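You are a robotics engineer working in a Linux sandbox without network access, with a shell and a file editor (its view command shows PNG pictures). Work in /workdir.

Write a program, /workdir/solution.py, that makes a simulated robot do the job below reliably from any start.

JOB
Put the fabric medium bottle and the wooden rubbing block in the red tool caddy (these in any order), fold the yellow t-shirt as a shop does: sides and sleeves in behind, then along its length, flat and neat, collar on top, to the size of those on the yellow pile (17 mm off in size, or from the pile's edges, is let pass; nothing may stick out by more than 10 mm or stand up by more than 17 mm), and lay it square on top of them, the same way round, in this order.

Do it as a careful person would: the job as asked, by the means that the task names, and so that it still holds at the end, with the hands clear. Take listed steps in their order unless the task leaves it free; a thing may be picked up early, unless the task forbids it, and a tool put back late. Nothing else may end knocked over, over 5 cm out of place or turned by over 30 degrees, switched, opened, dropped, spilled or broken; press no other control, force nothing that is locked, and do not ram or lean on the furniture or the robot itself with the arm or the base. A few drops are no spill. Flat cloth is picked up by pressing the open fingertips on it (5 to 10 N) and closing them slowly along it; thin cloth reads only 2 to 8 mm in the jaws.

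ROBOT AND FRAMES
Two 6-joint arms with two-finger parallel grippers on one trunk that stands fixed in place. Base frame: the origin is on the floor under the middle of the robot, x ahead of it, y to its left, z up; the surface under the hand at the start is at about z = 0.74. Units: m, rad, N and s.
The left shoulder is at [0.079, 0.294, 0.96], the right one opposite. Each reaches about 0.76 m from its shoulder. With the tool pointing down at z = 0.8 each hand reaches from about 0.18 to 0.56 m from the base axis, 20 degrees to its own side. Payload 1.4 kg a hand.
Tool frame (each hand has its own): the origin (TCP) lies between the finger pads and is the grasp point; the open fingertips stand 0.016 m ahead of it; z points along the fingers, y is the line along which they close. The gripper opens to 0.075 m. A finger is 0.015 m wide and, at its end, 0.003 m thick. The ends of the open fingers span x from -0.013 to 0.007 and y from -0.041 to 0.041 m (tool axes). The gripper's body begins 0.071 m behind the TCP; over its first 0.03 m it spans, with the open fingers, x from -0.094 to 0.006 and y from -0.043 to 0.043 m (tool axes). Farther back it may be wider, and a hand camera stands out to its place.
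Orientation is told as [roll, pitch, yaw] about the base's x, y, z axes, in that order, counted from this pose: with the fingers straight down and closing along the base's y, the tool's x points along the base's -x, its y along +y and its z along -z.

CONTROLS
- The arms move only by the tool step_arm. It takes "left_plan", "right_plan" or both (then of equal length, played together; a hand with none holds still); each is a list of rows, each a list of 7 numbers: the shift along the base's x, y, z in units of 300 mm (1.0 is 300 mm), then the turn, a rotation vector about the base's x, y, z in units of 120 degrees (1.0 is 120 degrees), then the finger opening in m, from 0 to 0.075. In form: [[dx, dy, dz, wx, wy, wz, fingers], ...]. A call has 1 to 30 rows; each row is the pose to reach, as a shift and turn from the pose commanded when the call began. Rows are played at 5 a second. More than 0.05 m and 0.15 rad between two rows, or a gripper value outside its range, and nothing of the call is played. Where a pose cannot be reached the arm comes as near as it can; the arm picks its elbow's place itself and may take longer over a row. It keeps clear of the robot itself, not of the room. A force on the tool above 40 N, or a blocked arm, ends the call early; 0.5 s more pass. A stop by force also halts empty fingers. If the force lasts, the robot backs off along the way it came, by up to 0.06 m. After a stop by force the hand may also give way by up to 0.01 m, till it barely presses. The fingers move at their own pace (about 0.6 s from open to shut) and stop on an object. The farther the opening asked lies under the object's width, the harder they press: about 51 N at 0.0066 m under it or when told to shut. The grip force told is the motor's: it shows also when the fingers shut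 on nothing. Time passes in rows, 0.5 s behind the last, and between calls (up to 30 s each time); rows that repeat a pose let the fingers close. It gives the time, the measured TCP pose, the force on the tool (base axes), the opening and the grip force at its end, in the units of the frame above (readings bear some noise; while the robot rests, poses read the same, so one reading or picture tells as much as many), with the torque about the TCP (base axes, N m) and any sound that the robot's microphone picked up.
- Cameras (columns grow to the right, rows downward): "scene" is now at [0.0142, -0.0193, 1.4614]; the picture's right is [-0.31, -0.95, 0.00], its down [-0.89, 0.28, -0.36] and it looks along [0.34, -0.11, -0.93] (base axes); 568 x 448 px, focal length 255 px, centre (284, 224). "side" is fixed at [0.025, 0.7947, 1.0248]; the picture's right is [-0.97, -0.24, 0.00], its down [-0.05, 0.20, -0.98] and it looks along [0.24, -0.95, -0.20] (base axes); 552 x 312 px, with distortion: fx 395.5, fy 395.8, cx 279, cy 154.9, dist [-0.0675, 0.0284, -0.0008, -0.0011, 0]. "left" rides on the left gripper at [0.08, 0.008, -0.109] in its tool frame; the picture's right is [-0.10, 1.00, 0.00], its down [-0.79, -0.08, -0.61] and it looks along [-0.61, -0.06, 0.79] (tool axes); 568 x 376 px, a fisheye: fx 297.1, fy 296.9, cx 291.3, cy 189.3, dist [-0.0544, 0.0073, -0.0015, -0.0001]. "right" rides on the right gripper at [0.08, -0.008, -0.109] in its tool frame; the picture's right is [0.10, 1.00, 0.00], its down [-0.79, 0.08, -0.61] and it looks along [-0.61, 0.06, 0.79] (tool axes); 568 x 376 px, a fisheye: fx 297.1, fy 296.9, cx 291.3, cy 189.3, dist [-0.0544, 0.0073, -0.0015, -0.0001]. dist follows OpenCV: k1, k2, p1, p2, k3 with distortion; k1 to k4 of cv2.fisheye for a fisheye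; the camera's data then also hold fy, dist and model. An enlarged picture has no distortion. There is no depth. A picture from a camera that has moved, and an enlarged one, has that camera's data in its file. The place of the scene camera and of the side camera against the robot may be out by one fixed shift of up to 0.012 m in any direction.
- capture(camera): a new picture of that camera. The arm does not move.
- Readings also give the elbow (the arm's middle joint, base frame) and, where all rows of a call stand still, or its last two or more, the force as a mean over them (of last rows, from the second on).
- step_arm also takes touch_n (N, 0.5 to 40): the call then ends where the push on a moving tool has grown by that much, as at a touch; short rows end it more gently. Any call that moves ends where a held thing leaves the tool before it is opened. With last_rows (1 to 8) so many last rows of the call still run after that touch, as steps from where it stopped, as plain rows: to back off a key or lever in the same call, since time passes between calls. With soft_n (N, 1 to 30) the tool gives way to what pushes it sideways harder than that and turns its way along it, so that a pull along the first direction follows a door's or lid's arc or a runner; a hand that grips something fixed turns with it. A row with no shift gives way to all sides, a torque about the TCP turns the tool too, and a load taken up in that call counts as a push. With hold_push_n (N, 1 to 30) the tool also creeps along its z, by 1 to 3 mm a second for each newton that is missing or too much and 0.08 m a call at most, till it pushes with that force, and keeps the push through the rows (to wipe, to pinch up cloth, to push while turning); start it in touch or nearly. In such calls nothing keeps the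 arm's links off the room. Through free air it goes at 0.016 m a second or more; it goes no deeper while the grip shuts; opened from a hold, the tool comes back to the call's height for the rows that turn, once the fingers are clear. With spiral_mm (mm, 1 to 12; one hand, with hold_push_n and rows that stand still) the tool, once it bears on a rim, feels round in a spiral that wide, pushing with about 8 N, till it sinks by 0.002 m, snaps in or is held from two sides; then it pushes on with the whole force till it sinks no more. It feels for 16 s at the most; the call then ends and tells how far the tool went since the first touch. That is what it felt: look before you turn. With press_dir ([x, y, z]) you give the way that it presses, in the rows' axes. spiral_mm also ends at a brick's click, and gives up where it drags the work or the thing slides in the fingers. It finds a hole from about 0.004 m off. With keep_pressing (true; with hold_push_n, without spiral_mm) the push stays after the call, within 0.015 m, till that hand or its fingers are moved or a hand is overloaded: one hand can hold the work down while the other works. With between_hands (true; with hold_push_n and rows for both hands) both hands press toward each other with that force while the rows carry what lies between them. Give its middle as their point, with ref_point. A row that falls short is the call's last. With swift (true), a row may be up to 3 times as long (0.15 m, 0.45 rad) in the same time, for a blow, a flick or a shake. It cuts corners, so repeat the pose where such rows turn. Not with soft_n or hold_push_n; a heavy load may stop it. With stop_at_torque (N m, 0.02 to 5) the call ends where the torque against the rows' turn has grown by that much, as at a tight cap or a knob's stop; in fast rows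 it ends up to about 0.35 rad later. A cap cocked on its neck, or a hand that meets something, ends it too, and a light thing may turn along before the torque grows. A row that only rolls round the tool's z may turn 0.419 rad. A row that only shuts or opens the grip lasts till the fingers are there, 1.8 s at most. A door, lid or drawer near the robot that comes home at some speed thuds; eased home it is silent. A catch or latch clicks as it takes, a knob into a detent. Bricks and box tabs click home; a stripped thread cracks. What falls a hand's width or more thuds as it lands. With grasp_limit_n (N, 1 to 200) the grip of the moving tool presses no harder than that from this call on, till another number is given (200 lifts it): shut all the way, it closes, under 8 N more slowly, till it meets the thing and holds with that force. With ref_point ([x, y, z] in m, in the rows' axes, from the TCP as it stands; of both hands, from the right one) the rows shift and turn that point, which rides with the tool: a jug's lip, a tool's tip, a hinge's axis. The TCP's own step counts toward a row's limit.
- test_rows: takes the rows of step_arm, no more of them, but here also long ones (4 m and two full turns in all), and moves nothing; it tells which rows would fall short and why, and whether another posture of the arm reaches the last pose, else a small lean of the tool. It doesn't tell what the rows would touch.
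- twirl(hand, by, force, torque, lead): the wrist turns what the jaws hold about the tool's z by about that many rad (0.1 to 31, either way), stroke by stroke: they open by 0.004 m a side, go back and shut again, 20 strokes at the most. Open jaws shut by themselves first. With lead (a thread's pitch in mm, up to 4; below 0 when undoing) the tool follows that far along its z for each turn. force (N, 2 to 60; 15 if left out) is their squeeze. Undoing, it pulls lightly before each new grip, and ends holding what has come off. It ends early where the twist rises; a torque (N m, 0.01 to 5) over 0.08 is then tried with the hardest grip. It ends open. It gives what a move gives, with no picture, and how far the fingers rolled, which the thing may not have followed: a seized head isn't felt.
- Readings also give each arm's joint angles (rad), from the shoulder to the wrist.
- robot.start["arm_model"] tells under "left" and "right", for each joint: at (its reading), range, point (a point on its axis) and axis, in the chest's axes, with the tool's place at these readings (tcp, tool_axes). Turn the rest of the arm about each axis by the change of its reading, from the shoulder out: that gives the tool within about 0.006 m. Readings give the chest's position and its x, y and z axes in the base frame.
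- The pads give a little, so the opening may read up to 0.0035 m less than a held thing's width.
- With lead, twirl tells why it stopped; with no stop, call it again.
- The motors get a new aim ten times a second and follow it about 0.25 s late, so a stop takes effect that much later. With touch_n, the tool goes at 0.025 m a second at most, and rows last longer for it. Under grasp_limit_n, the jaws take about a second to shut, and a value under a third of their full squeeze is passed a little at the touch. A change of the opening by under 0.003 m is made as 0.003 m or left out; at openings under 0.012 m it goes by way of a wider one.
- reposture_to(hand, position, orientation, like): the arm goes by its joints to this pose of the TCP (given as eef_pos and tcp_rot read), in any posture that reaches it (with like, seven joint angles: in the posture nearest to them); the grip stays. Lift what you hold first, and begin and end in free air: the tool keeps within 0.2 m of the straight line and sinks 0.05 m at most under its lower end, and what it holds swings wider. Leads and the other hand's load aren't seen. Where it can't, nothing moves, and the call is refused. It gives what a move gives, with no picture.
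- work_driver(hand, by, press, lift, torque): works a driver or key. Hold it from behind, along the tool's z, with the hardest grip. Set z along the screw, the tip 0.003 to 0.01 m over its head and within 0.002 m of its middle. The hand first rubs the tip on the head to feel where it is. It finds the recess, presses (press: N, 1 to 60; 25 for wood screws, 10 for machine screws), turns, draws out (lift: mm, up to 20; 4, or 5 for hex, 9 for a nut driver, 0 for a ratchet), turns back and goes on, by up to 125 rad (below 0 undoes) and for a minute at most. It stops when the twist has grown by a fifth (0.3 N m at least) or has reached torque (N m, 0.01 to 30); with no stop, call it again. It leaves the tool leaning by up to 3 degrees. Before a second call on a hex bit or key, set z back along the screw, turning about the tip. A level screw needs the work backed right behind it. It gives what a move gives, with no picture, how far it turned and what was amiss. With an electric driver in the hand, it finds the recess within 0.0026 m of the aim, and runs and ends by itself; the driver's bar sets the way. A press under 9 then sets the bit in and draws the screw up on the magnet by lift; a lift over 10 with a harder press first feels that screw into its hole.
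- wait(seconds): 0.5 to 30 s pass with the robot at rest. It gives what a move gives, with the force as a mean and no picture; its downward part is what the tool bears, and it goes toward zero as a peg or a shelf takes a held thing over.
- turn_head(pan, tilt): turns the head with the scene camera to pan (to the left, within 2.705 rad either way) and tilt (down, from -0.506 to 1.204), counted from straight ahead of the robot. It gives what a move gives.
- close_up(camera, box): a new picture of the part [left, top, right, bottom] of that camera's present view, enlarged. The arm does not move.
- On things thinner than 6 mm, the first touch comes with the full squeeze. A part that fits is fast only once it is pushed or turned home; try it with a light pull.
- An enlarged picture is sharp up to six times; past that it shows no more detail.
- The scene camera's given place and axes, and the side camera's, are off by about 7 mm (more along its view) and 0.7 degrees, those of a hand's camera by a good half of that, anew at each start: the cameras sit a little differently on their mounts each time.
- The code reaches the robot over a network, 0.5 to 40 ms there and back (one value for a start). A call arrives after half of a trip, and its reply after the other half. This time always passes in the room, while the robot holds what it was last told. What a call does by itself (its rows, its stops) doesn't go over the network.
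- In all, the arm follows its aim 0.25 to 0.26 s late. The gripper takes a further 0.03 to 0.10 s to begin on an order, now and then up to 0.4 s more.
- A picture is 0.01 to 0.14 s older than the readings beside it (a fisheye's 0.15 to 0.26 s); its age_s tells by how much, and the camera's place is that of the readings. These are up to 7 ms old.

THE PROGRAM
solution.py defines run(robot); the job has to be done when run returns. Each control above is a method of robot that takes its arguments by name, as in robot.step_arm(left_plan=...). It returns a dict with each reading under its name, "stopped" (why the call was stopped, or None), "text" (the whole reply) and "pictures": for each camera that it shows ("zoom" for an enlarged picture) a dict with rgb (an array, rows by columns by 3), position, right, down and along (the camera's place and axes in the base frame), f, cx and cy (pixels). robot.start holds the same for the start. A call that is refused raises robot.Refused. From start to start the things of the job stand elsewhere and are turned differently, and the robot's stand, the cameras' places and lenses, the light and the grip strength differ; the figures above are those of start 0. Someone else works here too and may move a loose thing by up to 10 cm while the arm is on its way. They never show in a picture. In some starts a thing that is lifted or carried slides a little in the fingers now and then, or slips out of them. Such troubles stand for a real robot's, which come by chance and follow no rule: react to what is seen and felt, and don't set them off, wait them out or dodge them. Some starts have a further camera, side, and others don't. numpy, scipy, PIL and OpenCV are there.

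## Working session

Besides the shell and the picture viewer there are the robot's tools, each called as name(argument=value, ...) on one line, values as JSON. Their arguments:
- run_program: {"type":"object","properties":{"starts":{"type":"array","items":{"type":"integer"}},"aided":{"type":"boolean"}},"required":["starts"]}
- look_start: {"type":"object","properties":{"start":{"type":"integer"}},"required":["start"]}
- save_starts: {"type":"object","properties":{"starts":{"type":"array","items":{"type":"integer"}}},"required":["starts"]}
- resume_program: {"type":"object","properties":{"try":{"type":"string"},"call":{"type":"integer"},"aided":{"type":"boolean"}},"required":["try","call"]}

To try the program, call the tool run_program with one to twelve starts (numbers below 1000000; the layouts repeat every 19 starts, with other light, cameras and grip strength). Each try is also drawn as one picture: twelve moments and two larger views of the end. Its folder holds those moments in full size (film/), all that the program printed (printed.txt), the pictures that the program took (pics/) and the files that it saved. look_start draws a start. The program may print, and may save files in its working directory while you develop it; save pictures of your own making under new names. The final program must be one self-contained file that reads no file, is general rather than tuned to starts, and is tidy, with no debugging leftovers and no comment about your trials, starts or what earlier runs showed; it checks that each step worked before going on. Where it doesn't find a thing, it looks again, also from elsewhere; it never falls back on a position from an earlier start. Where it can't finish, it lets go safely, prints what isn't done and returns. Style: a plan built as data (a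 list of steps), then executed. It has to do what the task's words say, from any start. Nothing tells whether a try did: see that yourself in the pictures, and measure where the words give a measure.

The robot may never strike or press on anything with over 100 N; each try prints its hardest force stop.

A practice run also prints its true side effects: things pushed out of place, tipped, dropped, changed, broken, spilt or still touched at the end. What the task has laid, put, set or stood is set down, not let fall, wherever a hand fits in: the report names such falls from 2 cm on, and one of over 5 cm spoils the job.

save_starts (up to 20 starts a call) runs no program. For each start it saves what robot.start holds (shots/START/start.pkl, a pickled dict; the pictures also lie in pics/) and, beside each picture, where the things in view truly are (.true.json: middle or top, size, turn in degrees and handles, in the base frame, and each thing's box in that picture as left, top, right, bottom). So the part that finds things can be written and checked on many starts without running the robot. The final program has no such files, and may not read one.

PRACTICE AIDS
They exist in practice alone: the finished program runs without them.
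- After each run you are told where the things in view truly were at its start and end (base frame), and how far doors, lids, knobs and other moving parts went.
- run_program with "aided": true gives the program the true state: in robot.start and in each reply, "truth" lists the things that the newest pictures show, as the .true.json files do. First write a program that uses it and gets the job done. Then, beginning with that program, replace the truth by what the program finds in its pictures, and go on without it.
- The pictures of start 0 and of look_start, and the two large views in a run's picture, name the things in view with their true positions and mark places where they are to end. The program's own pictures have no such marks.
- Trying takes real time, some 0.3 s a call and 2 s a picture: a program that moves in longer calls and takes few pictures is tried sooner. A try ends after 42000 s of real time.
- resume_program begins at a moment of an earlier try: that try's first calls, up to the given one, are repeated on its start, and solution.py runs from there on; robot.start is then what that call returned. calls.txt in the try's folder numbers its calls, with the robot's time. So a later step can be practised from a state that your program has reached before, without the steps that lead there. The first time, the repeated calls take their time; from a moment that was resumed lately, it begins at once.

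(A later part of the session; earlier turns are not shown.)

```bash
cd /workdir && cat src/e_job.py src/f_fold.py src/g_run.py
```

```text
# ---------------------------------------------------------------- the job

class Job:
    """The robot, and what is known of the table."""

    def __init__(self, robot):
        self.robot = robot
        self.arms = Arms(robot)
        self.overview = None
        self.scene_error = np.zeros(6)
        self.table_edge = None
        self.shirt = None
        self.pile = None
        self.pile_home = None
        self.caddy = None

    def scene_view(self, picture):
        view = View(picture)
        return view.moved(self.scene_error, view.position)

    def look_round(self):
        self.overview = self.scene_view(self.robot.capture(camera="scene")["pictures"]["scene"])
        return self.overview

    def look(self, box):
        """An enlarged scene picture of a box on the table."""
        corners = [(x, y, z) for x in box[:2] for y in box[2:] for z in (TABLE_Z, TABLE_Z + 0.1)]
        pixels = np.clip(self.overview.project(corners), 0, self.overview.light.shape[::-1]).astype(int)
        reply = self.robot.close_up(camera="scene", box=[*pixels.min(0).tolist(), *pixels.max(0).tolist()])
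        return self.scene_view(reply["pictures"]["zoom"])

    def hand_view(self, hand):
        view = View(self.robot.capture(camera=hand)["pictures"][hand])
        view.position = view.position + self.arms.offset[hand]
        return view

    def sight(self, hand, outline):
        """Learns where a hand truly is from how its camera sees a known outline."""
        motion, matched = register(self.hand_view(hand), outline, self.arms.measured(hand).tip,
                                   [0.008, 0.008, 0.006, 0.04, 0.04, 0.04])
        if matched >= 120 and np.linalg.norm(motion[:3]) < 0.035:
            self.arms.set_offset(hand, self.arms.offset[hand] + motion[:3])

    def avoid(self, name, points, top):
        box = box_round(points, 0.0)
        self.arms.obstacles[name] = ((box[0], box[2], 0.0), (box[1], box[3], top))

    def set_pile(self, frame, top=PILE_Z):
        self.pile = frame
        self.avoid("pile", frame.at(CORNERS * [FOLDED_LENGTH, FOLDED_WIDTH]), top)


CORNERS = np.array([(0.5, 0.5), (0.5, -0.5), (-0.5, -0.5), (-0.5, 0.5)])


def shirt_box(frame):
    return box_round(frame.at(SHIRT_OUTLINE), 0.03)


def survey(job):
    """Finds the shirt, the pile and the table's edge, and brings the cameras and the hands to agree."""
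    arms = job.arms
    arms.park(rise=0.0)
    for pan, tilt in ((-0.15, 1.0), (-0.3, 1.1), (0.0, 0.9)):
        job.robot.turn_head(pan=pan, tilt=tilt)
        guess = guess_shirt(job.look_round())
        view = guess and job.look(shirt_box(guess))
        fit = guess and fit_shirt(view, guess, tilt=0.02)
        if fit:
            break
    else:
        raise Trouble("no flat t-shirt in view")
    shirt, job.scene_error = fit
    outline = chart(view.moved(job.scene_error, view.position), shirt_box(shirt), CLOTH_Z)
    arms.move({"left": [Pose(raised(shirt.at((0.1, 0.15)), 0.88), (-30, 0, 0), 0.045)],
               "right": [Pose(raised(shirt.at((0.28, -0.13)), 0.88), (0, 20, 0), 0.045)]})
    for hand in HANDS:
        job.sight(hand, outline)
    common = np.mean(list(arms.offset.values()), 0) * [1, 1, 0]
    job.scene_error[:3] -= common
    job.shirt = Frame(shirt.origin - common[:2], shirt.angle)
    for hand in HANDS:
        arms.set_offset(hand, arms.offset[hand] - common)
    arms.park(rise=0.0)

    view = job.look_round()
    table = view.patches(view.colour("table") | view.colour("cloth"), TABLE_AREA, [TABLE_Z], 0.2, cell=0.004)[0]
    green = view.patches(view.colour("table"), TABLE_AREA, [TABLE_Z], 0.01, cell=0.002)[0]
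    job.table_edge = np.percentile(green[:, 0], 0.2)
    arms.obstacles["wall"] = ((-1, -2, 0), (2, green[:, 1].min(), 2))
    for patch in cloth_patches(view, TABLE_AREA, [PILE_Z], 0.025, cell=0.003):
        if np.linalg.norm(patch.mean(0) - job.shirt.at(SHIRT_MIDDLE)) > 0.2:
            box = box_round(patch, 0.03)
            job.pile_home = job.pile_home or find_pile(job.look(box), box)
    if job.pile_home is None:
        raise Trouble("no pile of folded shirts in view")
    job.set_pile(job.pile_home)


# ---------------------------------------------------------------- the caddy

@dataclass(frozen=True)
class Thing:
    name: str
    find: object
    width: float
    height: float
    grip_height: float
    opening: float
    place: tuple
    round: bool


BOTTLE = Thing("bottle", find_bottle, 0.04, 0.1, 0.052, 0.075, (-0.05, 0.025), True)
BLOCK = Thing("block", find_block, 0.038, 0.034, 0.024, 0.062, (0.035, 0.0), False)
CARRY_HEIGHT = 0.06


def in_caddy(job, frame):
    return (abs(job.caddy.local(frame.origin)) < [CADDY_LENGTH / 2 - 0.015, CADDY_WIDTH / 2 - 0.015]).all()


def look_for(job, thing):
    """Looks for a thing and the caddy, first where they are kept, then all over the table."""
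    middle = job.shirt.at(SHIRT_MIDDLE)
    for box in ((job.table_edge - 0.01, middle[0] + 0.17, middle[1] + 0.08, middle[1] + 0.52),
                (job.table_edge - 0.01, middle[0] + 0.35, middle[1] - 0.3, middle[1] + 0.55)):
        view = job.look(box)
        job.caddy = find_caddy(view, box) or job.caddy
        frame = thing.find(view, box)
        if frame and job.caddy:
            job.avoid("caddy", job.caddy.at(CORNERS * [CADDY_LENGTH, CADDY_WIDTH]), TABLE_Z + CADDY_HEIGHT)
            return frame
    return None


def grips(job, thing, frame):
    """The left hand's poses for taking a thing and for setting it in the caddy, with one pitch for both."""
    azimuth = heading(frame.origin - SHOULDERS["left"][:2])
    yaws = [0.7 * azimuth, -20, -75] if thing.round else [(frame.angle - azimuth + 70) % 180 + azimuth - 70]
    set_yaw = job.caddy.angle + (-10 if thing.round else 12)
    for pitch in sorted(range(-35, 40, 2), key=abs):
        for yaw in yaws:
            poses = [Pose(raised(point, TABLE_Z + thing.grip_height + floor) + attitude(lean) @ TCP_TO_TIP, lean,
                          thing.opening)
                     for point, floor, lean in ((frame.origin, 0.0, (yaw, pitch, 0)),
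                                                (job.caddy.at(thing.place), 0.004, (set_yaw, pitch, 0)))]
            if all(job.arms.allows("left", pose.tip, pose.lean)[0] for pose in poses):
                return poses
    raise Trouble(f"the {thing.name} is out of reach")


def hover_over(job, thing, frame):
    """Brings the left hand over a thing, following it if it has been moved. Returns where its camera sees it."""
    for _ in range(3):
        take, _ = grips(job, thing, frame)
        job.arms.move({"left": [replace(take, tip=raised(take.tip, max(TABLE_Z + thing.height + 0.035, 0.84)))]})
        seen = thing.find(job.hand_view("left"), box_round(frame.origin, 0.15))
        if seen is None or np.linalg.norm(seen.origin - frame.origin) < 0.025:
            return seen
        frame = seen
    return None


def carry_to_caddy(job, thing, frame):
    arms = job.arms
    take, put = grips(job, thing, frame)
    arms.move({"left": [replace(take, tip=raised(take.tip, arms.aim["left"].tip[2])), take]}, pace=0.03)
    arms.settle({"left": take})
    arms.grip(["left"], 0.0, grasp_limit_n=30)
    if abs(arms.width("left") - thing.width) < 0.012:
        take, put = take.opened(0.0), put.opened(0.0)
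        if arms.move({"left": [take.shifted(CARRY_HEIGHT * UP), put.shifted(CARRY_HEIGHT * UP)]}, pace=0.03):
            arms.move({"left": [put.shifted(0.012 * UP)]}, pace=0.025)
        if arms.width("left") > thing.width - 0.012:
            arms.play([{"left": replace(arms.aim["left"], tip=raised(arms.aim["left"].tip, put.tip[2] - 0.012))}],
                      pace=0.006, touch_n=5)
    arms.grip(["left"], 0.058, grasp_limit_n=200)
    arms.park(["left"], rise=max(0.88 - arms.aim["left"].tip[2], 0.0))


def put_in_caddy(job, thing):
    for _ in range(6):
        frame = look_for(job, thing)
        if frame is None:
            continue
        if in_caddy(job, frame):
            job.avoid(thing.name, frame.at(CORNERS * 0.024), TABLE_Z + thing.height + 0.004)
            return
        frame = hover_over(job, thing, frame)
        if frame is None:
            job.arms.park(["left"])
        else:
            carry_to_caddy(job, thing, frame)
    raise Trouble(f"the {thing.name} is not in the caddy")


# ---------------------------------------------------------------- folding

PINCH_OPENING, PINCH_PUSH = 0.045, 5
BOTH_PLIES, ONE_PLY = 0.0023, 0.0013
RIDGE = 0.018
TAUT = 0.007
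CREASE_V = 0.094
HEM_INSET, SHOULDER_INSET = 0.02, 0.032
STRIP_ANGLE, STRIP_Y, STRIP_XS = -2.0, 0.015, (0.235, 0.275)


def pinch_pose(job, hand, point, yaw, pitch):
    return job.arms.posture(hand, Pose(raised(point, CLOTH_Z), np.array([yaw, pitch, 0]), PINCH_OPENING), level=True)


def pinch(job, goals, outline):
    """Presses the open fingertips on the cloth at each hand's goal and closes them along it."""
    arms = job.arms
    if None in goals.values():
        raise Trouble("the shirt is out of reach")
    for attempt in range(3):
        arms.move({hand: [goal.shifted(0.055 * UP)] for hand, goal in goals.items()})
        for hand in goals:
            job.sight(hand, outline)
        low = {hand: goal.shifted(0.009 * UP) for hand, goal in goals.items()}
        arms.play([low], pace=0.025)
        arms.settle(low)
        arms.press(goals, PINCH_PUSH)
        arms.grip(goals, 0.0, hold_push_n=PINCH_PUSH, press_dir=[0, 0, -1])
        goals = {hand: goal.opened(goal.opening + 0.006) for hand, goal in goals.items()
                 if arms.width(hand) < (BOTH_PLIES if attempt < 2 else ONE_PLY)}
        if not goals:
            return
        arms.play([{hand: arms.aim[hand].shifted(0.01 * UP).opened(goal.opening) for hand, goal in goals.items()}])
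    raise Trouble("the fingers get no hold on the shirt")


def carry_cloth(job, ways, pace):
    job.arms.move(ways, pace)
    if min(map(job.arms.width, ways)) < 0.001:
        raise Trouble("the shirt slipped out of the fingers")


def let_go(job, hands, outward):
    """Opens the fingers so that they wipe the pinched ridge outward, and takes the hands away."""
    arms, outward = job.arms, raised(outward, 0.0)
    arms.play([{hand: arms.aim[hand].shifted(0.008 * outward).opened(0.024) for hand in hands}])
    arms.move({hand: [arms.aim[hand].shifted(0.012 * outward + 0.03 * UP),
                      arms.aim[hand].shifted(0.012 * outward + 0.08 * UP), PARKED[hand]] for hand in hands})


def turn_under(job, crease, side):
    """Lifts the line held at both ends and lays it on `crease`, whose origin is the left hand's end.

    side is 1 if the part to go under lies to the left of the line, -1 if it lies to the right.
    """
    arms = job.arms
    held = {hand: arms.measured(hand) for hand in HANDS}
    span = np.linalg.norm(held["right"].tip - held["left"].tip)
    turn = crease.angle - heading(held["right"].tip - held["left"].tip)
    ways = {}
    for hand, u, pull in (("left", 0.0, -TAUT / 2), ("right", span, TAUT / 2)):
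        lean = np.array([arms.aim[hand].lean[0] + turn, arms.aim[hand].lean[1], 0])
        ways[hand] = [replace(arms.aim[hand], tip=held[hand].tip + 0.04 * UP)]
        ways[hand] += [Pose(raised(crease.at((u + pull, -side * (RIDGE + back))), CLOTH_Z + height), lean, 0.0)
                       for back, height in ((0.16, 0.17), (0.05, 0.052), (0.0, 0.01))]
    carry_cloth(job, ways, pace=0.025)
    along = raised(crease.axes[0], 0.0)
    arms.settle({hand: way[-1] for hand, way in ways.items()}, keep=np.eye(3) - np.outer(along, along))
    let_go(job, ["right"], side * crease.axes[1])
    upright = arms.posture("left", replace(arms.aim["left"], lean=ways["left"][-1].lean))
    if upright and np.abs(upright.lean - arms.aim["left"].lean).max() > 5:
        arms.play([{"left": upright}])
    let_go(job, ["left"], side * crease.axes[1])


def make_room(job, shift=(0.0, 0.0)):
    """Leans the left hand, which holds the hem, out of the right arm's way, and draws the hem by `shift`."""
    arms = job.arms
    lean = np.array([*arms.aim["left"].lean[:2], -25])
    carry_cloth(job, {"left": [Pose(raised(arms.measured("left").tip[:2] + shift, CLOTH_Z + 0.007), lean, 0.0)]}, 0.02)


def fold_left_side(job):
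    """Folds the left side under and lays the shirt where both hands reach the next fold."""
    arms = job.arms
    hem_point, shoulder_point = (HEM_INSET, CREASE_V), (HALF_SHIRT[6, 0] - SHOULDER_INSET, CREASE_V)

    def locate(guess, outline):
        for _ in range(2):
            view = job.look(shirt_box(guess))
            fit = fit_shirt(view, guess, outline)
            if fit:
                return fit[0], chart(view, shirt_box(fit[0]), CLOTH_Z)
            guess = guess_shirt(job.look_round()) or guess
        raise Trouble("the shirt does not lie flat where it can be seen")

    def shoulder_pose(frame):
        return pinch_pose(job, "right", frame.at(shoulder_point), frame.angle, 25)

    shirt, outline = locate(job.shirt, SHIRT_OUTLINE)
    pinch(job, {"left": pinch_pose(job, "left", shirt.at(hem_point), shirt.angle, 0)}, outline)
    draw = (hem_point - SHIRT_MIDDLE) / np.linalg.norm(hem_point - SHIRT_MIDDLE)
    for _ in range(3):
        pull = next((length for length in np.arange(0, 0.16, 0.005) if shoulder_pose(shirt.shifted(length * draw))), 0.0)
        pull += 0.01 * (pull > 0)
        make_room(job, pull * draw @ shirt.axes)
        shirt, outline = locate(shirt.shifted(pull * draw), SHIRT_OUTLINE[SHIRT_OUTLINE[:, 0] > 0.24])
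        if shoulder_pose(shirt):
            break
    pinch(job, {"right": shoulder_pose(shirt)}, outline)

    hem = arms.measured("left").tip[:2] - HEM_INSET * shirt.axes[0]
    y = min(max(STRIP_Y, hem[1] + 0.035), arms.obstacles["caddy"][0][1] - 0.02)
    drift = 0.3 * (y - hem[1]) + 0.005
    crease = Frame(np.array([np.clip(np.clip(hem[0], *STRIP_XS), hem[0] - drift, hem[0] + drift), y]), STRIP_ANGLE)
    turn_under(job, crease.shifted((HEM_INSET, 0)), 1)
    job.shirt = crease.shifted((0, -CREASE_V))


def shirt_points(job):
    """The points that the partly folded shirt covers, and its edges in space."""
    box = shirt_box(job.shirt)
    for _ in range(2):
        view = job.look(box)
        patches = cloth_patches(view, box, [CLOTH_Z + 0.002], 0.04)
        if patches:
            points = min(patches, key=lambda patch: np.linalg.norm(patch.mean(0) - job.shirt.at(SHIRT_MIDDLE)))
            edges = chart(view, box, CLOTH_Z + 0.002)
            return points, edges[cKDTree(points[::7]).query(edges[:, :2])[0] < 0.01]
        box = TABLE_AREA
    raise Trouble("the shirt is not in view")


def side_line(frame, points, side):
    """A frame along the left (1) or right (-1) edge of the shirt, and how far the edge strays from it."""
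    u, v = frame.local(points).T
    stations = np.arange(0.04, 0.39, 0.01)
    edge = np.array([side * np.max(side * v[abs(u - station) < 0.002], initial=-1.0) for station in stations])
    slope, offset = np.polyfit(stations, edge, 1)
    stray = np.abs(edge - offset - slope * stations).max()
    return Frame(frame.at((0, offset)), frame.angle + np.degrees(np.arctan(slope))), stray


def ends_of(frame, points):
    """Where the shirt begins and ends along a frame's u axis."""
    u, v = frame.local(points).T
    on_line = u[abs(v) < 0.003]
    if len(on_line) < 500:
        raise Trouble("the shirt does not lie as it should")
    return on_line.min(), on_line.max()


def fold_right_side(job):
    points, outline = shirt_points(job)
    crease, _ = side_line(job.shirt, points, 1)
    line = crease.shifted((0, -FOLDED_WIDTH - 0.002))
    hem, shoulder = ends_of(line, points)
    hem = max(hem + HEM_INSET, job.table_edge + 0.016 - line.origin[0])
    pinch(job, {"left": pinch_pose(job, "left", line.at((hem, 0)), line.angle, 0)}, outline)
    make_room(job)
    goals = (pinch_pose(job, "right", line.at((shoulder - inset, 0)), line.angle, 25)
             for inset in np.arange(SHOULDER_INSET, 0.07, 0.004))
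    pinch(job, {"right": next(filter(None, goals), None)}, outline)
    turn_under(job, line.shifted((line.local(job.arms.measured("left").tip)[0], 0)), -1)
    job.shirt = crease.shifted((0, -FOLDED_WIDTH / 2))


def measure_strip(job):
    """The frame of the side-folded shirt (origin at the collar's tips), its width and its edges."""
    points, outline = shirt_points(job)
    left, right = (side_line(job.shirt, points, side)[0] for side in (1, -1))
    job.shirt = Frame((left.origin + right.origin) / 2, (left.angle + right.angle) / 2)
    width = np.linalg.norm(left.at(SHIRT_MIDDLE) - right.at(SHIRT_MIDDLE))
    u, v = job.shirt.local(points).T
    collar = np.mean([u[(side * v > 0) & (side * v < 0.07)].max() for side in (1, -1)])
    return job.shirt.shifted((collar, 0)), width, outline


# ---------------------------------------------------------------- the pile

def see_pile(job, near, z=PILE_Z):
    for margin in (0.19, 0.35):
        box = box_round(near, margin)
        box = (*box[:3], min(box[3], job.shirt.at(SHIRT_MIDDLE)[1] - 0.09))
        frame = find_print(job.look(box), box, z)
        if frame:
            return frame.shifted(-PRINT_ON_PILE)
    raise Trouble("the pile is not in view")


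def fetch_pile(job):
    """Slides the pile up beside the shirt with two fingertips pressed on its top."""
    arms = job.arms
    _, width, _ = measure_strip(job)
    for _ in range(4):
        job.set_pile(see_pile(job, job.pile.origin))
        goal = Frame(np.array([max(0.36, job.table_edge + 0.075), 0.0]), job.pile.angle)
        overlap = job.shirt.local(goal.at(CORNERS * [FOLDED_LENGTH, FOLDED_WIDTH]))[:, 1].max() + width / 2
        way = goal.origin - (0, overlap + 0.025) - job.pile.origin
        if np.linalg.norm(way) < 0.018:
            return
        yaw = heading(job.pile.origin - SHOULDERS["right"][:2])
        top = arms.posture("right", Pose(raised(job.pile.origin, PILE_Z + 0.008), np.array([yaw, 0, 0]), 0.06), level=True)
        if top is None:
            break
        arms.move({"right": [top.shifted(0.05 * UP), top]})
        arms.settle({"right": top})
        arms.press(["right"], 6)
        arms.play([{"right": arms.aim["right"].shifted(raised(way, 0.0))}], pace=0.015, hold_push_n=6, press_dir=[0, 0, -1])
        job.set_pile(Frame(job.pile.origin + way, job.pile.angle))
        arms.park(["right"])
    raise Trouble("the pile does not come within reach of both hands")


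def fold_onto_pile(job):
    """Lifts the shirt by its middle, so that it hangs doubled, and lays it on the pile, collar first."""
    arms, pile = job.arms, job.pile
    strip, width, outline = measure_strip(job)
    sides = {"left": 1, "right": -1}
    reach = width / 2 - 0.018

    def over_pile(hand, u, v, height, opening=0.0):
        return Pose(raised(pile.at((u, v)), PILE_Z + height), np.array([pile.angle - 90 * sides[hand], 22, 0]), opening)

    box = box_round(pile.at(PRINT_ON_PILE), 0.075)
    oval = chart(job.look(box_round(pile.origin, 0.15)), box, PILE_Z)
    oval = oval[np.linalg.norm(pile.local(oval).__sub__(PRINT_ON_PILE) / [0.042, 0.07], axis=1) < 1]
    at_strip = dict(arms.offset)
    arms.move({hand: [over_pile(hand, -0.09, side * reach, 0.06, 0.045)] for hand, side in sides.items()})
    for hand in HANDS:
        job.sight(hand, oval)
    at_pile = dict(arms.offset)
    for hand in HANDS:
        arms.set_offset(hand, at_strip[hand])

    pinch(job, {hand: pinch_pose(job, hand, strip.at((-FOLDED_LENGTH - 0.003, side * reach)), strip.angle - 90 * side, 22)
                for hand, side in sides.items()}, outline)
    held = {hand: arms.measured(hand) for hand in HANDS}
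    carry_cloth(job, {hand: [replace(arms.aim[hand], tip=held[hand].tip + 0.262 * UP)] for hand in HANDS}, 0.025)
    ways = {}
    for hand, side in sides.items():
        arms.set_offset(hand, at_pile[hand])
        u, v = strip.local(held[hand].tip)
        u, v = u + FOLDED_LENGTH / 2 + RIDGE, v + side * TAUT / 2
        start = over_pile(hand, FOLDED_LENGTH / 2 + 0.02, v, 0.225)
        ways[hand] = [start] * 4 + [over_pile(hand, u + 0.04, v, 0.045), over_pile(hand, u, v, 0.022)]
    carry_cloth(job, ways, 0.022)
    across = raised(pile.axes[1], 0.0)
    arms.settle({hand: way[-1] for hand, way in ways.items()}, keep=np.eye(3) - np.outer(across, across))
    let_go(job, HANDS, -pile.axes[0])


def push_pose(job, hand, point):
    """Open fingers beside the pile's left side, leaning away so that only their tips touch it."""
    for pitch in (45, 42, 39):
        pose = Pose(raised(point, TABLE_Z + 0.012), np.array([job.pile_home.angle - 90, pitch, 0]), 0.075)
        if reaches(hand, pose.tip - job.arms.offset[hand], attitude([pose.lean]))[0]:
            return pose
    return None


def return_pile(job):
    """Pushes the pile back to its place, with whichever hand reaches it."""
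    arms, home, top = job.arms, job.pile_home, PILE_Z + 0.025
    marker = see_pile(job, job.pile.origin, top)
    slip, twist = marker.local(job.pile.origin), job.pile.angle - marker.angle
    touch = FOLDED_WIDTH / 2
    for _ in range(5):
        job.set_pile(Frame(marker.at(slip), marker.angle + twist), top)
        miss = home.local(job.pile.origin)
        if miss[1] < 0.008:
            break
        slant = np.clip(miss[0] / miss[1], -0.6, 0.6)
        contact = miss + (0.6 * slant * touch, touch)
        travels = np.linspace(0.025, -miss[1], 20)
        points = home.at(contact + np.outer(travels, (slant, 1)))
        for hand in ("right", "left"):
            poses = [push_pose(job, hand, point) for point in points]
            poses = poses[:(poses + [None]).index(None)]
            if len(poses) > 3:
                break
        else:
            break
        arms.move({hand: [poses[0].shifted(0.09 * UP)]})
        arms.play([{hand: poses[0]}], pace=0.025)
        arms.settle({hand: poses[0]})
        arms.play([{hand: poses[-1]}], pace=0.015)
        pushed = home.local(arms.measured(hand).tip)
        arms.play([{hand: arms.aim[hand].shifted(raised(0.015 * home.axes[1], 0.005))}])
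        arms.park([hand], rise=0.09)
        marker = see_pile(job, home.at((pushed[0], pushed[1] - touch)), top)
        touch = np.clip(pushed[1] - home.local(marker.at(slip))[1], 0.075, 0.12)
    if np.linalg.norm(home.local(job.pile.origin)) > 0.04:
        raise Trouble("the pile is not back in its place")


# ---------------------------------------------------------------- the plan

PLAN = [
    ("look over the table", survey),
    ("put the bottle in the caddy", put_in_caddy, BOTTLE),
    ("put the block in the caddy", put_in_caddy, BLOCK),
    ("fold the left side and sleeve in behind", fold_left_side),
    ("fold the right side and sleeve in behind", fold_right_side),
    ("draw the pile within reach of both hands", fetch_pile),
    ("fold the shirt along its length and lay it on the pile", fold_onto_pile),
    ("slide the pile back to its place", return_pile),
]


def run(robot):
    job = Job(robot)
    for number, (name, action, *arguments) in enumerate(PLAN):
        try:
            action(job, *arguments)
        except (Trouble, robot.Refused) as trouble:
            print(f"Stopped: {trouble}. Not done: " + "; ".join(step[0] for step in PLAN[number:]) + ".")
            return
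    print("Done.")
```

run_program(starts=[0,2,4,7,10,18], aided=true)

```text
start 0: the program ran to its end; ended at 45 s after 36 calls; force stops 0; side effects: none; picture: runs/013_start0/film.png
truly, at the start (base frame, m): fabric medium bottle middle [0.211, 0.114, 0.79], turned -95.0 degrees; tool caddy top [0.348, 0.245, 0.744], turned -90.0 degrees; wooden rubbing block middle [0.313, 0.108, 0.757], turned -74.0 degrees; yellow t-shirt middle [0.424, -0.14, 0.742], its own corners (two of the hem, then the upper outer ends) [[0.193, 0.027, 0.742], [0.193, -0.306, 0.742], [0.539, -0.392, 0.743], [0.539, 0.112, 0.743]], the middle of its top edge [0.627, -0.14, 0.742], 100% lying open; red tool caddy middle [0.348, 0.245, 0.76], turned -90.0 degrees
truly, at the end (base frame, m): fabric medium bottle middle [0.286, 0.261, 0.794], turned -69.0 degrees; tool caddy top [0.348, 0.245, 0.744], turned -90.0 degrees; wooden rubbing block middle [0.387, 0.243, 0.761], turned -77.0 degrees; yellow t-shirt middle [0.424, -0.14, 0.742], its own corners (two of the hem, then the upper outer ends) [[0.193, 0.027, 0.742], [0.193, -0.306, 0.742], [0.539, -0.392, 0.743], [0.539, 0.112, 0.743]], the middle of its top edge [0.627, -0.14, 0.742], 100% lying open; red tool caddy middle [0.348, 0.245, 0.76], turned -90.0 degrees

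start 2: the program ran to its end; ended at 46 s after 34 calls; force stops 0; side effects: none; picture: runs/013_start2/film.png
truly, at the start (base frame, m): fabric medium bottle middle [0.3, -0.044, 0.79], turned -109.0 degrees; tool caddy top [0.448, 0.095, 0.744], turned -90.0 degrees; wooden rubbing block middle [0.458, -0.025, 0.757], turned -112.0 degrees; yellow t-shirt middle [0.524, -0.29, 0.742], its own corners (two of the hem, then the upper outer ends) [[0.293, -0.123, 0.742], [0.293, -0.456, 0.742], [0.639, -0.542, 0.743], [0.639, -0.038, 0.743]], the middle of its top edge [0.727, -0.29, 0.742], 100% lying open; red tool caddy middle [0.448, 0.095, 0.76], turned -90.0 degrees
truly, at the end (base frame, m): fabric medium bottle middle [0.406, 0.119, 0.794], turned -81.0 degrees; tool caddy top [0.448, 0.095, 0.744], turned -90.0 degrees; wooden rubbing block middle [0.488, 0.096, 0.761], turned -79.0 degrees; yellow t-shirt middle [0.524, -0.29, 0.742], its own corners (two of the hem, then the upper outer ends) [[0.293, -0.123, 0.742], [0.293, -0.456, 0.742], [0.639, -0.542, 0.743], [0.639, -0.038, 0.743]], the middle of its top edge [0.727, -0.29, 0.742], 100% lying open; title plaque middle [0.568, 0.575, 0.767], turned -90.0 degrees

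start 4: the program ran to its end; ended at 31 s after 27 calls; force stops 0; side effects: none; picture: runs/013_start4/film.png
truly, at the start (base frame, m): fabric medium bottle middle [0.442, 0.109, 0.79], turned -67.0 degrees; tool caddy top [0.498, 0.245, 0.744], turned -90.0 degrees; wooden rubbing block middle [0.563, 0.14, 0.757], turned -83.0 degrees; yellow t-shirt middle [0.574, -0.14, 0.742], its own corners (two of the hem, then the upper outer ends) [[0.343, 0.027, 0.742], [0.343, -0.306, 0.742], [0.689, -0.392, 0.743], [0.689, 0.113, 0.743]], the middle of its top edge [0.777, -0.14, 0.742], 100% lying open; red tool caddy middle [0.498, 0.245, 0.76], turned -90.0 degrees
truly, at the end (base frame, m): fabric medium bottle middle [0.436, 0.249, 0.794], turned -54.0 degrees; tool caddy top [0.498, 0.245, 0.744], turned -90.0 degrees; wooden rubbing block middle [0.563, 0.14, 0.757], turned -83.0 degrees; yellow t-shirt middle [0.574, -0.14, 0.742], its own corners (two of the hem, then the upper outer ends) [[0.343, 0.027, 0.742], [0.343, -0.306, 0.742], [0.689, -0.392, 0.743], [0.689, 0.113, 0.743]], the middle of its top edge [0.777, -0.14, 0.742], 100% lying open; red tool caddy middle [0.498, 0.245, 0.76], turned -90.0 degrees
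FAILED at 2 Trouble('the block is out of reach')

start 7: the program ran to its end; ended at 52 s after 39 calls; force stops 0; side effects: none; picture: runs/013_start7/film.png
truly, at the start (base frame, m): fabric medium bottle middle [0.397, 0.075, 0.79], turned -88.0 degrees; tool caddy top [0.448, 0.195, 0.744], turned -90.0 degrees; wooden rubbing block middle [0.487, 0.021, 0.757], turned -52.0 degrees; yellow t-shirt middle [0.524, -0.19, 0.742], its own corners (two of the hem, then the upper outer ends) [[0.293, -0.023, 0.742], [0.293, -0.356, 0.742], [0.639, -0.442, 0.743], [0.639, 0.062, 0.743]], the middle of its top edge [0.727, -0.19, 0.742], 100% lying open; red tool caddy middle [0.448, 0.195, 0.76], turned -90.0 degrees
truly, at the end (base frame, m): fabric medium bottle middle [0.393, 0.234, 0.794], turned -72.0 degrees; tool caddy top [0.448, 0.195, 0.744], turned -90.0 degrees; wooden rubbing block middle [0.464, 0.208, 0.761], turned -76.0 degrees; yellow t-shirt middle [0.524, -0.19, 0.742], its own corners (two of the hem, then the upper outer ends) [[0.293, -0.023, 0.742], [0.293, -0.356, 0.742], [0.639, -0.442, 0.743], [0.639, 0.062, 0.743]], the middle of its top edge [0.727, -0.19, 0.742], 100% lying open; red tool caddy middle [0.448, 0.195, 0.76], turned -90.0 degrees

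start 10: the program ran to its end; ended at 45 s after 35 calls; force stops 0; side effects: none; picture: runs/013_start10/film.png
truly, at the start (base frame, m): fabric medium bottle middle [0.328, 0.014, 0.79], turned -85.0 degrees; tool caddy top [0.398, 0.195, 0.744], turned -90.0 degrees; wooden rubbing block middle [0.43, 0.013, 0.757], turned -71.0 degrees; yellow t-shirt middle [0.474, -0.19, 0.742], its own corners (two of the hem, then the upper outer ends) [[0.243, -0.023, 0.742], [0.243, -0.356, 0.742], [0.589, -0.442, 0.743], [0.589, 0.062, 0.743]], the middle of its top edge [0.677, -0.19, 0.742], 100% lying open; red tool caddy middle [0.398, 0.195, 0.76], turned -90.0 degrees; folded yellow t-shirt middle [0.368, -0.542, 0.771], turned -95.0 degrees; folded yellow t-shirt middle [0.378, -0.544, 0.75], turned -98.0 degrees
truly, at the end (base frame, m): fabric medium bottle middle [0.332, 0.216, 0.794], turned -62.0 degrees; tool caddy top [0.398, 0.195, 0.744], turned -90.0 degrees; wooden rubbing block middle [0.428, 0.193, 0.761], turned -76.0 degrees; yellow t-shirt middle [0.473, -0.187, 0.742], its own corners (two of the hem, then the upper outer ends) [[0.242, -0.022, 0.742], [0.244, -0.355, 0.742], [0.588, -0.439, 0.743], [0.586, 0.065, 0.742]], the middle of its top edge [0.674, -0.186, 0.742], 100% lying open; red tool caddy middle [0.398, 0.195, 0.76], turned -90.0 degrees

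start 18: the program ran to its end; ended at 44 s after 36 calls; force stops 0; side effects: fabric medium bottle was let fall 3 cm into its place; picture: runs/013_start18/film.png
truly, at the start (base frame, m): fabric medium bottle middle [0.271, 0.187, 0.79], turned -87.0 degrees; tool caddy top [0.348, 0.295, 0.744], turned -90.0 degrees; wooden rubbing block middle [0.315, 0.126, 0.757], turned -94.0 degrees; yellow t-shirt middle [0.424, -0.09, 0.742], its own corners (two of the hem, then the upper outer ends) [[0.193, 0.077, 0.742], [0.193, -0.256, 0.742], [0.539, -0.342, 0.743], [0.539, 0.162, 0.743]], the middle of its top edge [0.627, -0.09, 0.742], 100% lying open; red tool caddy middle [0.348, 0.295, 0.76], turned -90.0 degrees
truly, at the end (base frame, m): fabric medium bottle middle [0.308, 0.339, 0.764], turned -90.0 degrees; tool caddy top [0.331, 0.297, 0.744], turned -90.0 degrees; wooden rubbing block middle [0.368, 0.286, 0.761], turned -76.0 degrees; yellow t-shirt middle [0.424, -0.09, 0.742], its own corners (two of the hem, then the upper outer ends) [[0.193, 0.077, 0.742], [0.193, -0.256, 0.742], [0.539, -0.342, 0.743], [0.539, 0.162, 0.743]], the middle of its top edge [0.627, -0.09, 0.742], 100% lying open; red tool caddy middle [0.331, 0.297, 0.76], turned -90.0 degrees
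```

```bash
cd /workdir && cat runs/013_start18/log.txt | cut -c1-230
```

```text
===== 0 look over the table
#1 t=3.6 rt=9 move<park n=14 L p=[0.3773 0.4209 1.1173] e=[-3  1 -3] lean=[15 59  1] F=[1.2, 0.5, 3.6] w=0.0451 g=0.0
#1 t=3.6 rt=9 move<park n=14 R p=[ 0.4156 -0.4198  1.2739] e=[-4  0 -6] lean=[-16  79   0] F=[-2.2, 0.9, -5.5] w=0.0451 g=0.2
#2 t=4.8 rt=11 survey turn_head {'pan': -0.15, 'tilt': 1.0}
#3 t=None rt=13 look_round<survey capture {'camera': 'scene'}
#4 t=None rt=16 look<survey close_up {'camera': 'scene', 'box': [192, 156, 420, 333]}
   > register (array([ 0.0105, -0.0061, -0.0025,  0.0085,  0.0103, -0.0043]), 1470)
#5 t=7.8 rt=24 move<survey n=10 L p=[0.3035 0.0538 0.8798] e=[ 4 -2  0] lean=[-30   1   0] F=[-3.7, 3.8, -1.5] w=0.0451 g=0.1
#5 t=7.8 rt=24 move<survey n=10 R p=[ 0.4828 -0.2231  0.8822] e=[2 1 2] lean=[ 1 21  0] F=[-6.7, -2.3, -1.6] w=0.0451 g=0.0
#6 t=None rt=26 hand_view<sight capture {'camera': 'left'}
   > register (array([ 0.0108,  0.0029,  0.0024, -0.0269, -0.0169,  0.0554]), 1260)
#7 t=None rt=29 hand_view<sight capture {'camera': 'right'}
   > register (array([ 0.0105, -0.0076, -0.0036,  0.0341,  0.0117, -0.0703]), 1010)
#8 t=11.0 rt=35 move<park n=12 L p=[0.3751 0.4198 1.1126] e=[-5  0 -7] lean=[16 58  0] F=[-1.0, -1.8, -3.3] w=0.0451 g=0.1
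#8 t=11.0 rt=35 move<park n=12 R p=[ 0.4183 -0.4205  1.275 ] e=[-2 -1 -5] lean=[-16  79   0] F=[-1.5, 1.6, -3.3] w=0.0451 g=0.0
#9 t=None rt=37 look_round<survey capture {'camera': 'scene'}
#10 t=None rt=38 look<survey close_up {'camera': 'scene', 'box': [355, 175, 481, 272]}
   > find_print Frame(origin=array([ 0.3451, -0.4671]), angle=-4.405470216750359)
   > find_pile Frame(origin=array([ 0.4007, -0.4875]), angle=-4.405470216750359)
offsets {'left': array([0.0002, 0.0052, 0.0024]), 'right': array([-0.0002, -0.0052, -0.0036])}
TRUTH (last seen) yellow t-shirt {'centre': [0.424, -0.09, 0.742], 'corners': [[0.193, 0.077, 0.742], [0.193, -0.256, 0.742], [0.539, -0.342, 0.743], [0.539, 0.162, 0.743]], 'top_z': 0.748, 'own_corners': [[0.193, 0.077, 0.742], [
TRUTH (last seen) pile {'centre': [0.404, -0.485, 0.771], 'yaw': -91.0, 'tilt': 0}
TRUTH (last seen) pile0 {'centre': [0.414, -0.484, 0.75], 'yaw': -94.0, 'tilt': 0}
saved 0 at call 10
===== 1 put the bottle in the caddy
#11 t=None rt=40 look<look_for close_up {'camera': 'scene', 'box': [89, 183, 279, 352]}
   > find_caddy Frame(origin=array([0.342 , 0.2895]), angle=0.0)
   > look_for Frame(origin=array([0.2666, 0.1842]), angle=0.0)
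#12 t=13.8 rt=45 move<hover_over n=9 L p=[0.2679 0.184  0.8758] e=[-1  1  1] lean=[-21  -1   0] F=[-3.5, 1.6, -1.6] w=0.0749 g=0.0
#13 t=None rt=47 hand_view<hover_over capture {'camera': 'left'}
   > hover_over Frame(origin=array([0.2681, 0.1899]), angle=0.0)
#14 t=15.4 rt=52 move<carry_to_caddy n=5 L p=[0.2617 0.1936 0.7811] e=[-9  5  5] lean=[-19  -3   1] F=[-1.0, -1.4, 18.4] w=0.0746 g=0.1
#15 t=16.1 rt=54 settle<carry_to_caddy n=1 L p=[0.2623 0.1935 0.7795] e=[-17   9   9] lean=[-19  -5   1] F=[-0.7, -2.0, 26.3] w=0.0746 g=0.0
#16 t=16.9 rt=57 settle<carry_to_caddy n=1 L p=[0.263  0.1936 0.7786] e=[-25  14  11] lean=[-19  -7   2] F=[-1.1, -1.9, 24.8] w=0.0749 g=0.0
#17 t=19.2 rt=63 grip<carry_to_caddy n=1 L p=[0.2834 0.1809 0.768 ] e=[-5  1  1] lean=[-19  -2   0] F=[1.3, -2.1, 4.1] w=0.0365 g=26.5
#18 t=21.3 rt=72 move<carry_to_caddy n=8 L p=[0.2982 0.3136 0.8395] e=[3 0 0] lean=[-9 -1  0] F=[-5.3, -0.7, -2.0] w=0.0365 g=27.1
#19 t=22.3 rt=76 move<carry_to_caddy n=2 L p=[0.2943 0.3149 0.7949] e=[0 1 3] lean=[-10  -1   0] F=[1.9, -1.0, 8.7] w=0.0367 g=28.6
#20 t=23.8 rt=82 carry_to_caddy<put_in_caddy n=4 L p=[0.2964 0.3142 0.7685] e=[2 0 1] lean=[-10  -1   0] F=[-0.2, -0.2, 2.3] w=0.036 g=28.6
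#21 t=24.8 rt=86 grip<carry_to_caddy n=1 L p=[0.296  0.3144 0.768 ] e=[1 0 0] lean=[-10  -1   0] F=[-1.5, -0.7, 2.4] w=0.0581 g=0.1
#22 t=27.7 rt=93 move<park n=12 L p=[0.376  0.4174 1.1135] e=[-4 -3 -7] lean=[14 58  0] F=[1.5, -0.3, -1.8] w=0.0451 g=0.1
#23 t=None rt=95 look<look_for close_up {'camera': 'scene', 'box': [89, 183, 279, 352]}
   > find_caddy Frame(origin=array([0.326 , 0.2905]), angle=0.0)
   > look_for Frame(origin=array([0.3189, 0.2723]), angle=0.0)
offsets {'left': array([0.0002, 0.0052, 0.0024]), 'right': array([-0.0002, -0.0052, -0.0036])}
TRUTH (last seen) yellow t-shirt {'centre': [0.424, -0.09, 0.742], 'corners': [[0.193, 0.077, 0.742], [0.193, -0.256, 0.742], [0.539, -0.342, 0.743], [0.539, 0.162, 0.743]], 'top_z': 0.748, 'own_corners': [[0.193, 0.077, 0.742], [
TRUTH (last seen) pile {'centre': [0.404, -0.485, 0.771], 'yaw': -91.0, 'tilt': 0}
TRUTH (last seen) pile0 {'centre': [0.414, -0.484, 0.75], 'yaw': -94.0, 'tilt': 0}
saved 1 at call 23
===== 2 put the block in the caddy
#24 t=None rt=97 look<look_for close_up {'camera': 'scene', 'box': [89, 183, 279, 352]}
   > find_caddy Frame(origin=array([0.326 , 0.2905]), angle=0.0)
   > look_for Frame(origin=array([0.3114, 0.1248]), angle=-6.8427734375)
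#25 t=30.6 rt=104 move<hover_over n=10 L p=[0.3182 0.1263 0.8397] e=[4 2 0] lean=[-8  0  0] F=[-3.5, 2.5, 0.4] w=0.0619 g=0.0
#26 t=None rt=106 hand_view<hover_over capture {'camera': 'left'}
   > hover_over Frame(origin=array([0.3111, 0.1271]), angle=-9.462326049804688)
#27 t=32.2 rt=111 move<carry_to_caddy n=5 L p=[0.3117 0.1302 0.7492] e=[-2  4  1] lean=[-9 -2  1] F=[-1.4, 0.2, 2.5] w=0.0619 g=0.1
#28 t=33.0 rt=113 settle<carry_to_caddy n=1 L p=[0.3173 0.1251 0.7469] e=[1 2 0] lean=[-9 -1  0] F=[-4.9, 3.5, 2.9] w=0.0619 g=0.1
#29 t=33.7 rt=115 settle<carry_to_caddy n=1 L p=[0.3125 0.1268 0.7456] e=[ 0  2 -2] lean=[-10  -1   1] F=[5.1, -2.1, -2.1] w=0.0619 g=0.0
#30 t=35.4 rt=121 grip<carry_to_caddy n=1 L p=[0.3137 0.127  0.7461] e=[ 1  2 -2] lean=[-9 -1  0] F=[-2.5, 0.7, 0.0] w=0.0418 g=28.7
#31 t=37.8 rt=133 move<carry_to_caddy n=9 L p=[0.3667 0.2908 0.8107] e=[ 3  0 -1] lean=[12  0  0] F=[-5.6, -0.2, -0.3] w=0.0418 g=28.6
#32 t=38.7 rt=138 move<carry_to_caddy n=2 L p=[0.3616 0.2906 0.7665] e=[-2  0  3] lean=[12 -2  0] F=[0.4, -0.4, 1.9] w=0.0418 g=28.8
#33 t=40.4 rt=147 carry_to_caddy<put_in_caddy n=4 L p=[0.3631 0.291  0.7483] e=[-1  0  0] lean=[12 -1  0] F=[-1.8, 0.0, -2.1] w=0.0418 g=28.7
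    ! stopped in row 4 (left hand): the force on the tool changed by as much as was asked; the commanded pose now lies on the row's line, as far along as the tool got ["stopped in row 4 (left hand): the force on the tool changed b
#34 t=41.3 rt=151 grip<carry_to_caddy n=1 L p=[0.3626 0.2915 0.7482] e=[-1  0  0] lean=[12 -1  0] F=[0.9, -1.2, -3.1] w=0.0576 g=0.0
#35 t=44.0 rt=159 move<park n=11 L p=[0.3747 0.4209 1.1155] e=[-5  1 -4] lean=[16 58  0] F=[2.2, -0.3, 3.3] w=0.0446 g=0.0
#36 t=None rt=160 look<look_for close_up {'camera': 'scene', 'box': [89, 183, 279, 352]}
   > find_caddy Frame(origin=array([0.326 , 0.2915]), angle=0.0)
   > look_for Frame(origin=array([0.3634, 0.2837]), angle=14.03624439239502)
offsets {'left': array([0.0002, 0.0052, 0.0024]), 'right': array([-0.0002, -0.0052, -0.0036])}
TRUTH (last seen) yellow t-shirt {'centre': [0.424, -0.09, 0.742], 'corners': [[0.193, 0.077, 0.742], [0.193, -0.256, 0.742], [0.539, -0.342, 0.743], [0.539, 0.162, 0.743]], 'top_z': 0.748, 'own_corners': [[0.193, 0.077, 0.742], [
TRUTH (last seen) pile {'centre': [0.404, -0.485, 0.771], 'yaw': -91.0, 'tilt': 0}
TRUTH (last seen) pile0 {'centre': [0.414, -0.484, 0.75], 'yaw': -94.0, 'tilt': 0}
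saved 2 at call 36
{'name': 'fabric medium bottle', 'centre': [0.308, 0.339, 0.764], 'size': [0.04, 0.04, 0.1], 'yaw': -90.0, 'tilt': 90, 'foot_top_z': [0.737, 0.791]}
{'name': 'wooden rubbing block', 'centre': [0.368, 0.286, 0.761], 'size': [0.042, 0.07, 0.034], 'yaw': -76.0, 'tilt': 0, 'foot_top_z': [0.744, 0.778]}
{'name': 'red tool caddy', 'centre': [0.331, 0.297, 0.76], 'size': [0.13, 0.19, 0.04], 'yaw': -90.0, 'tilt': 0, 'foot_top_z': [0.74, 0.78]}
```

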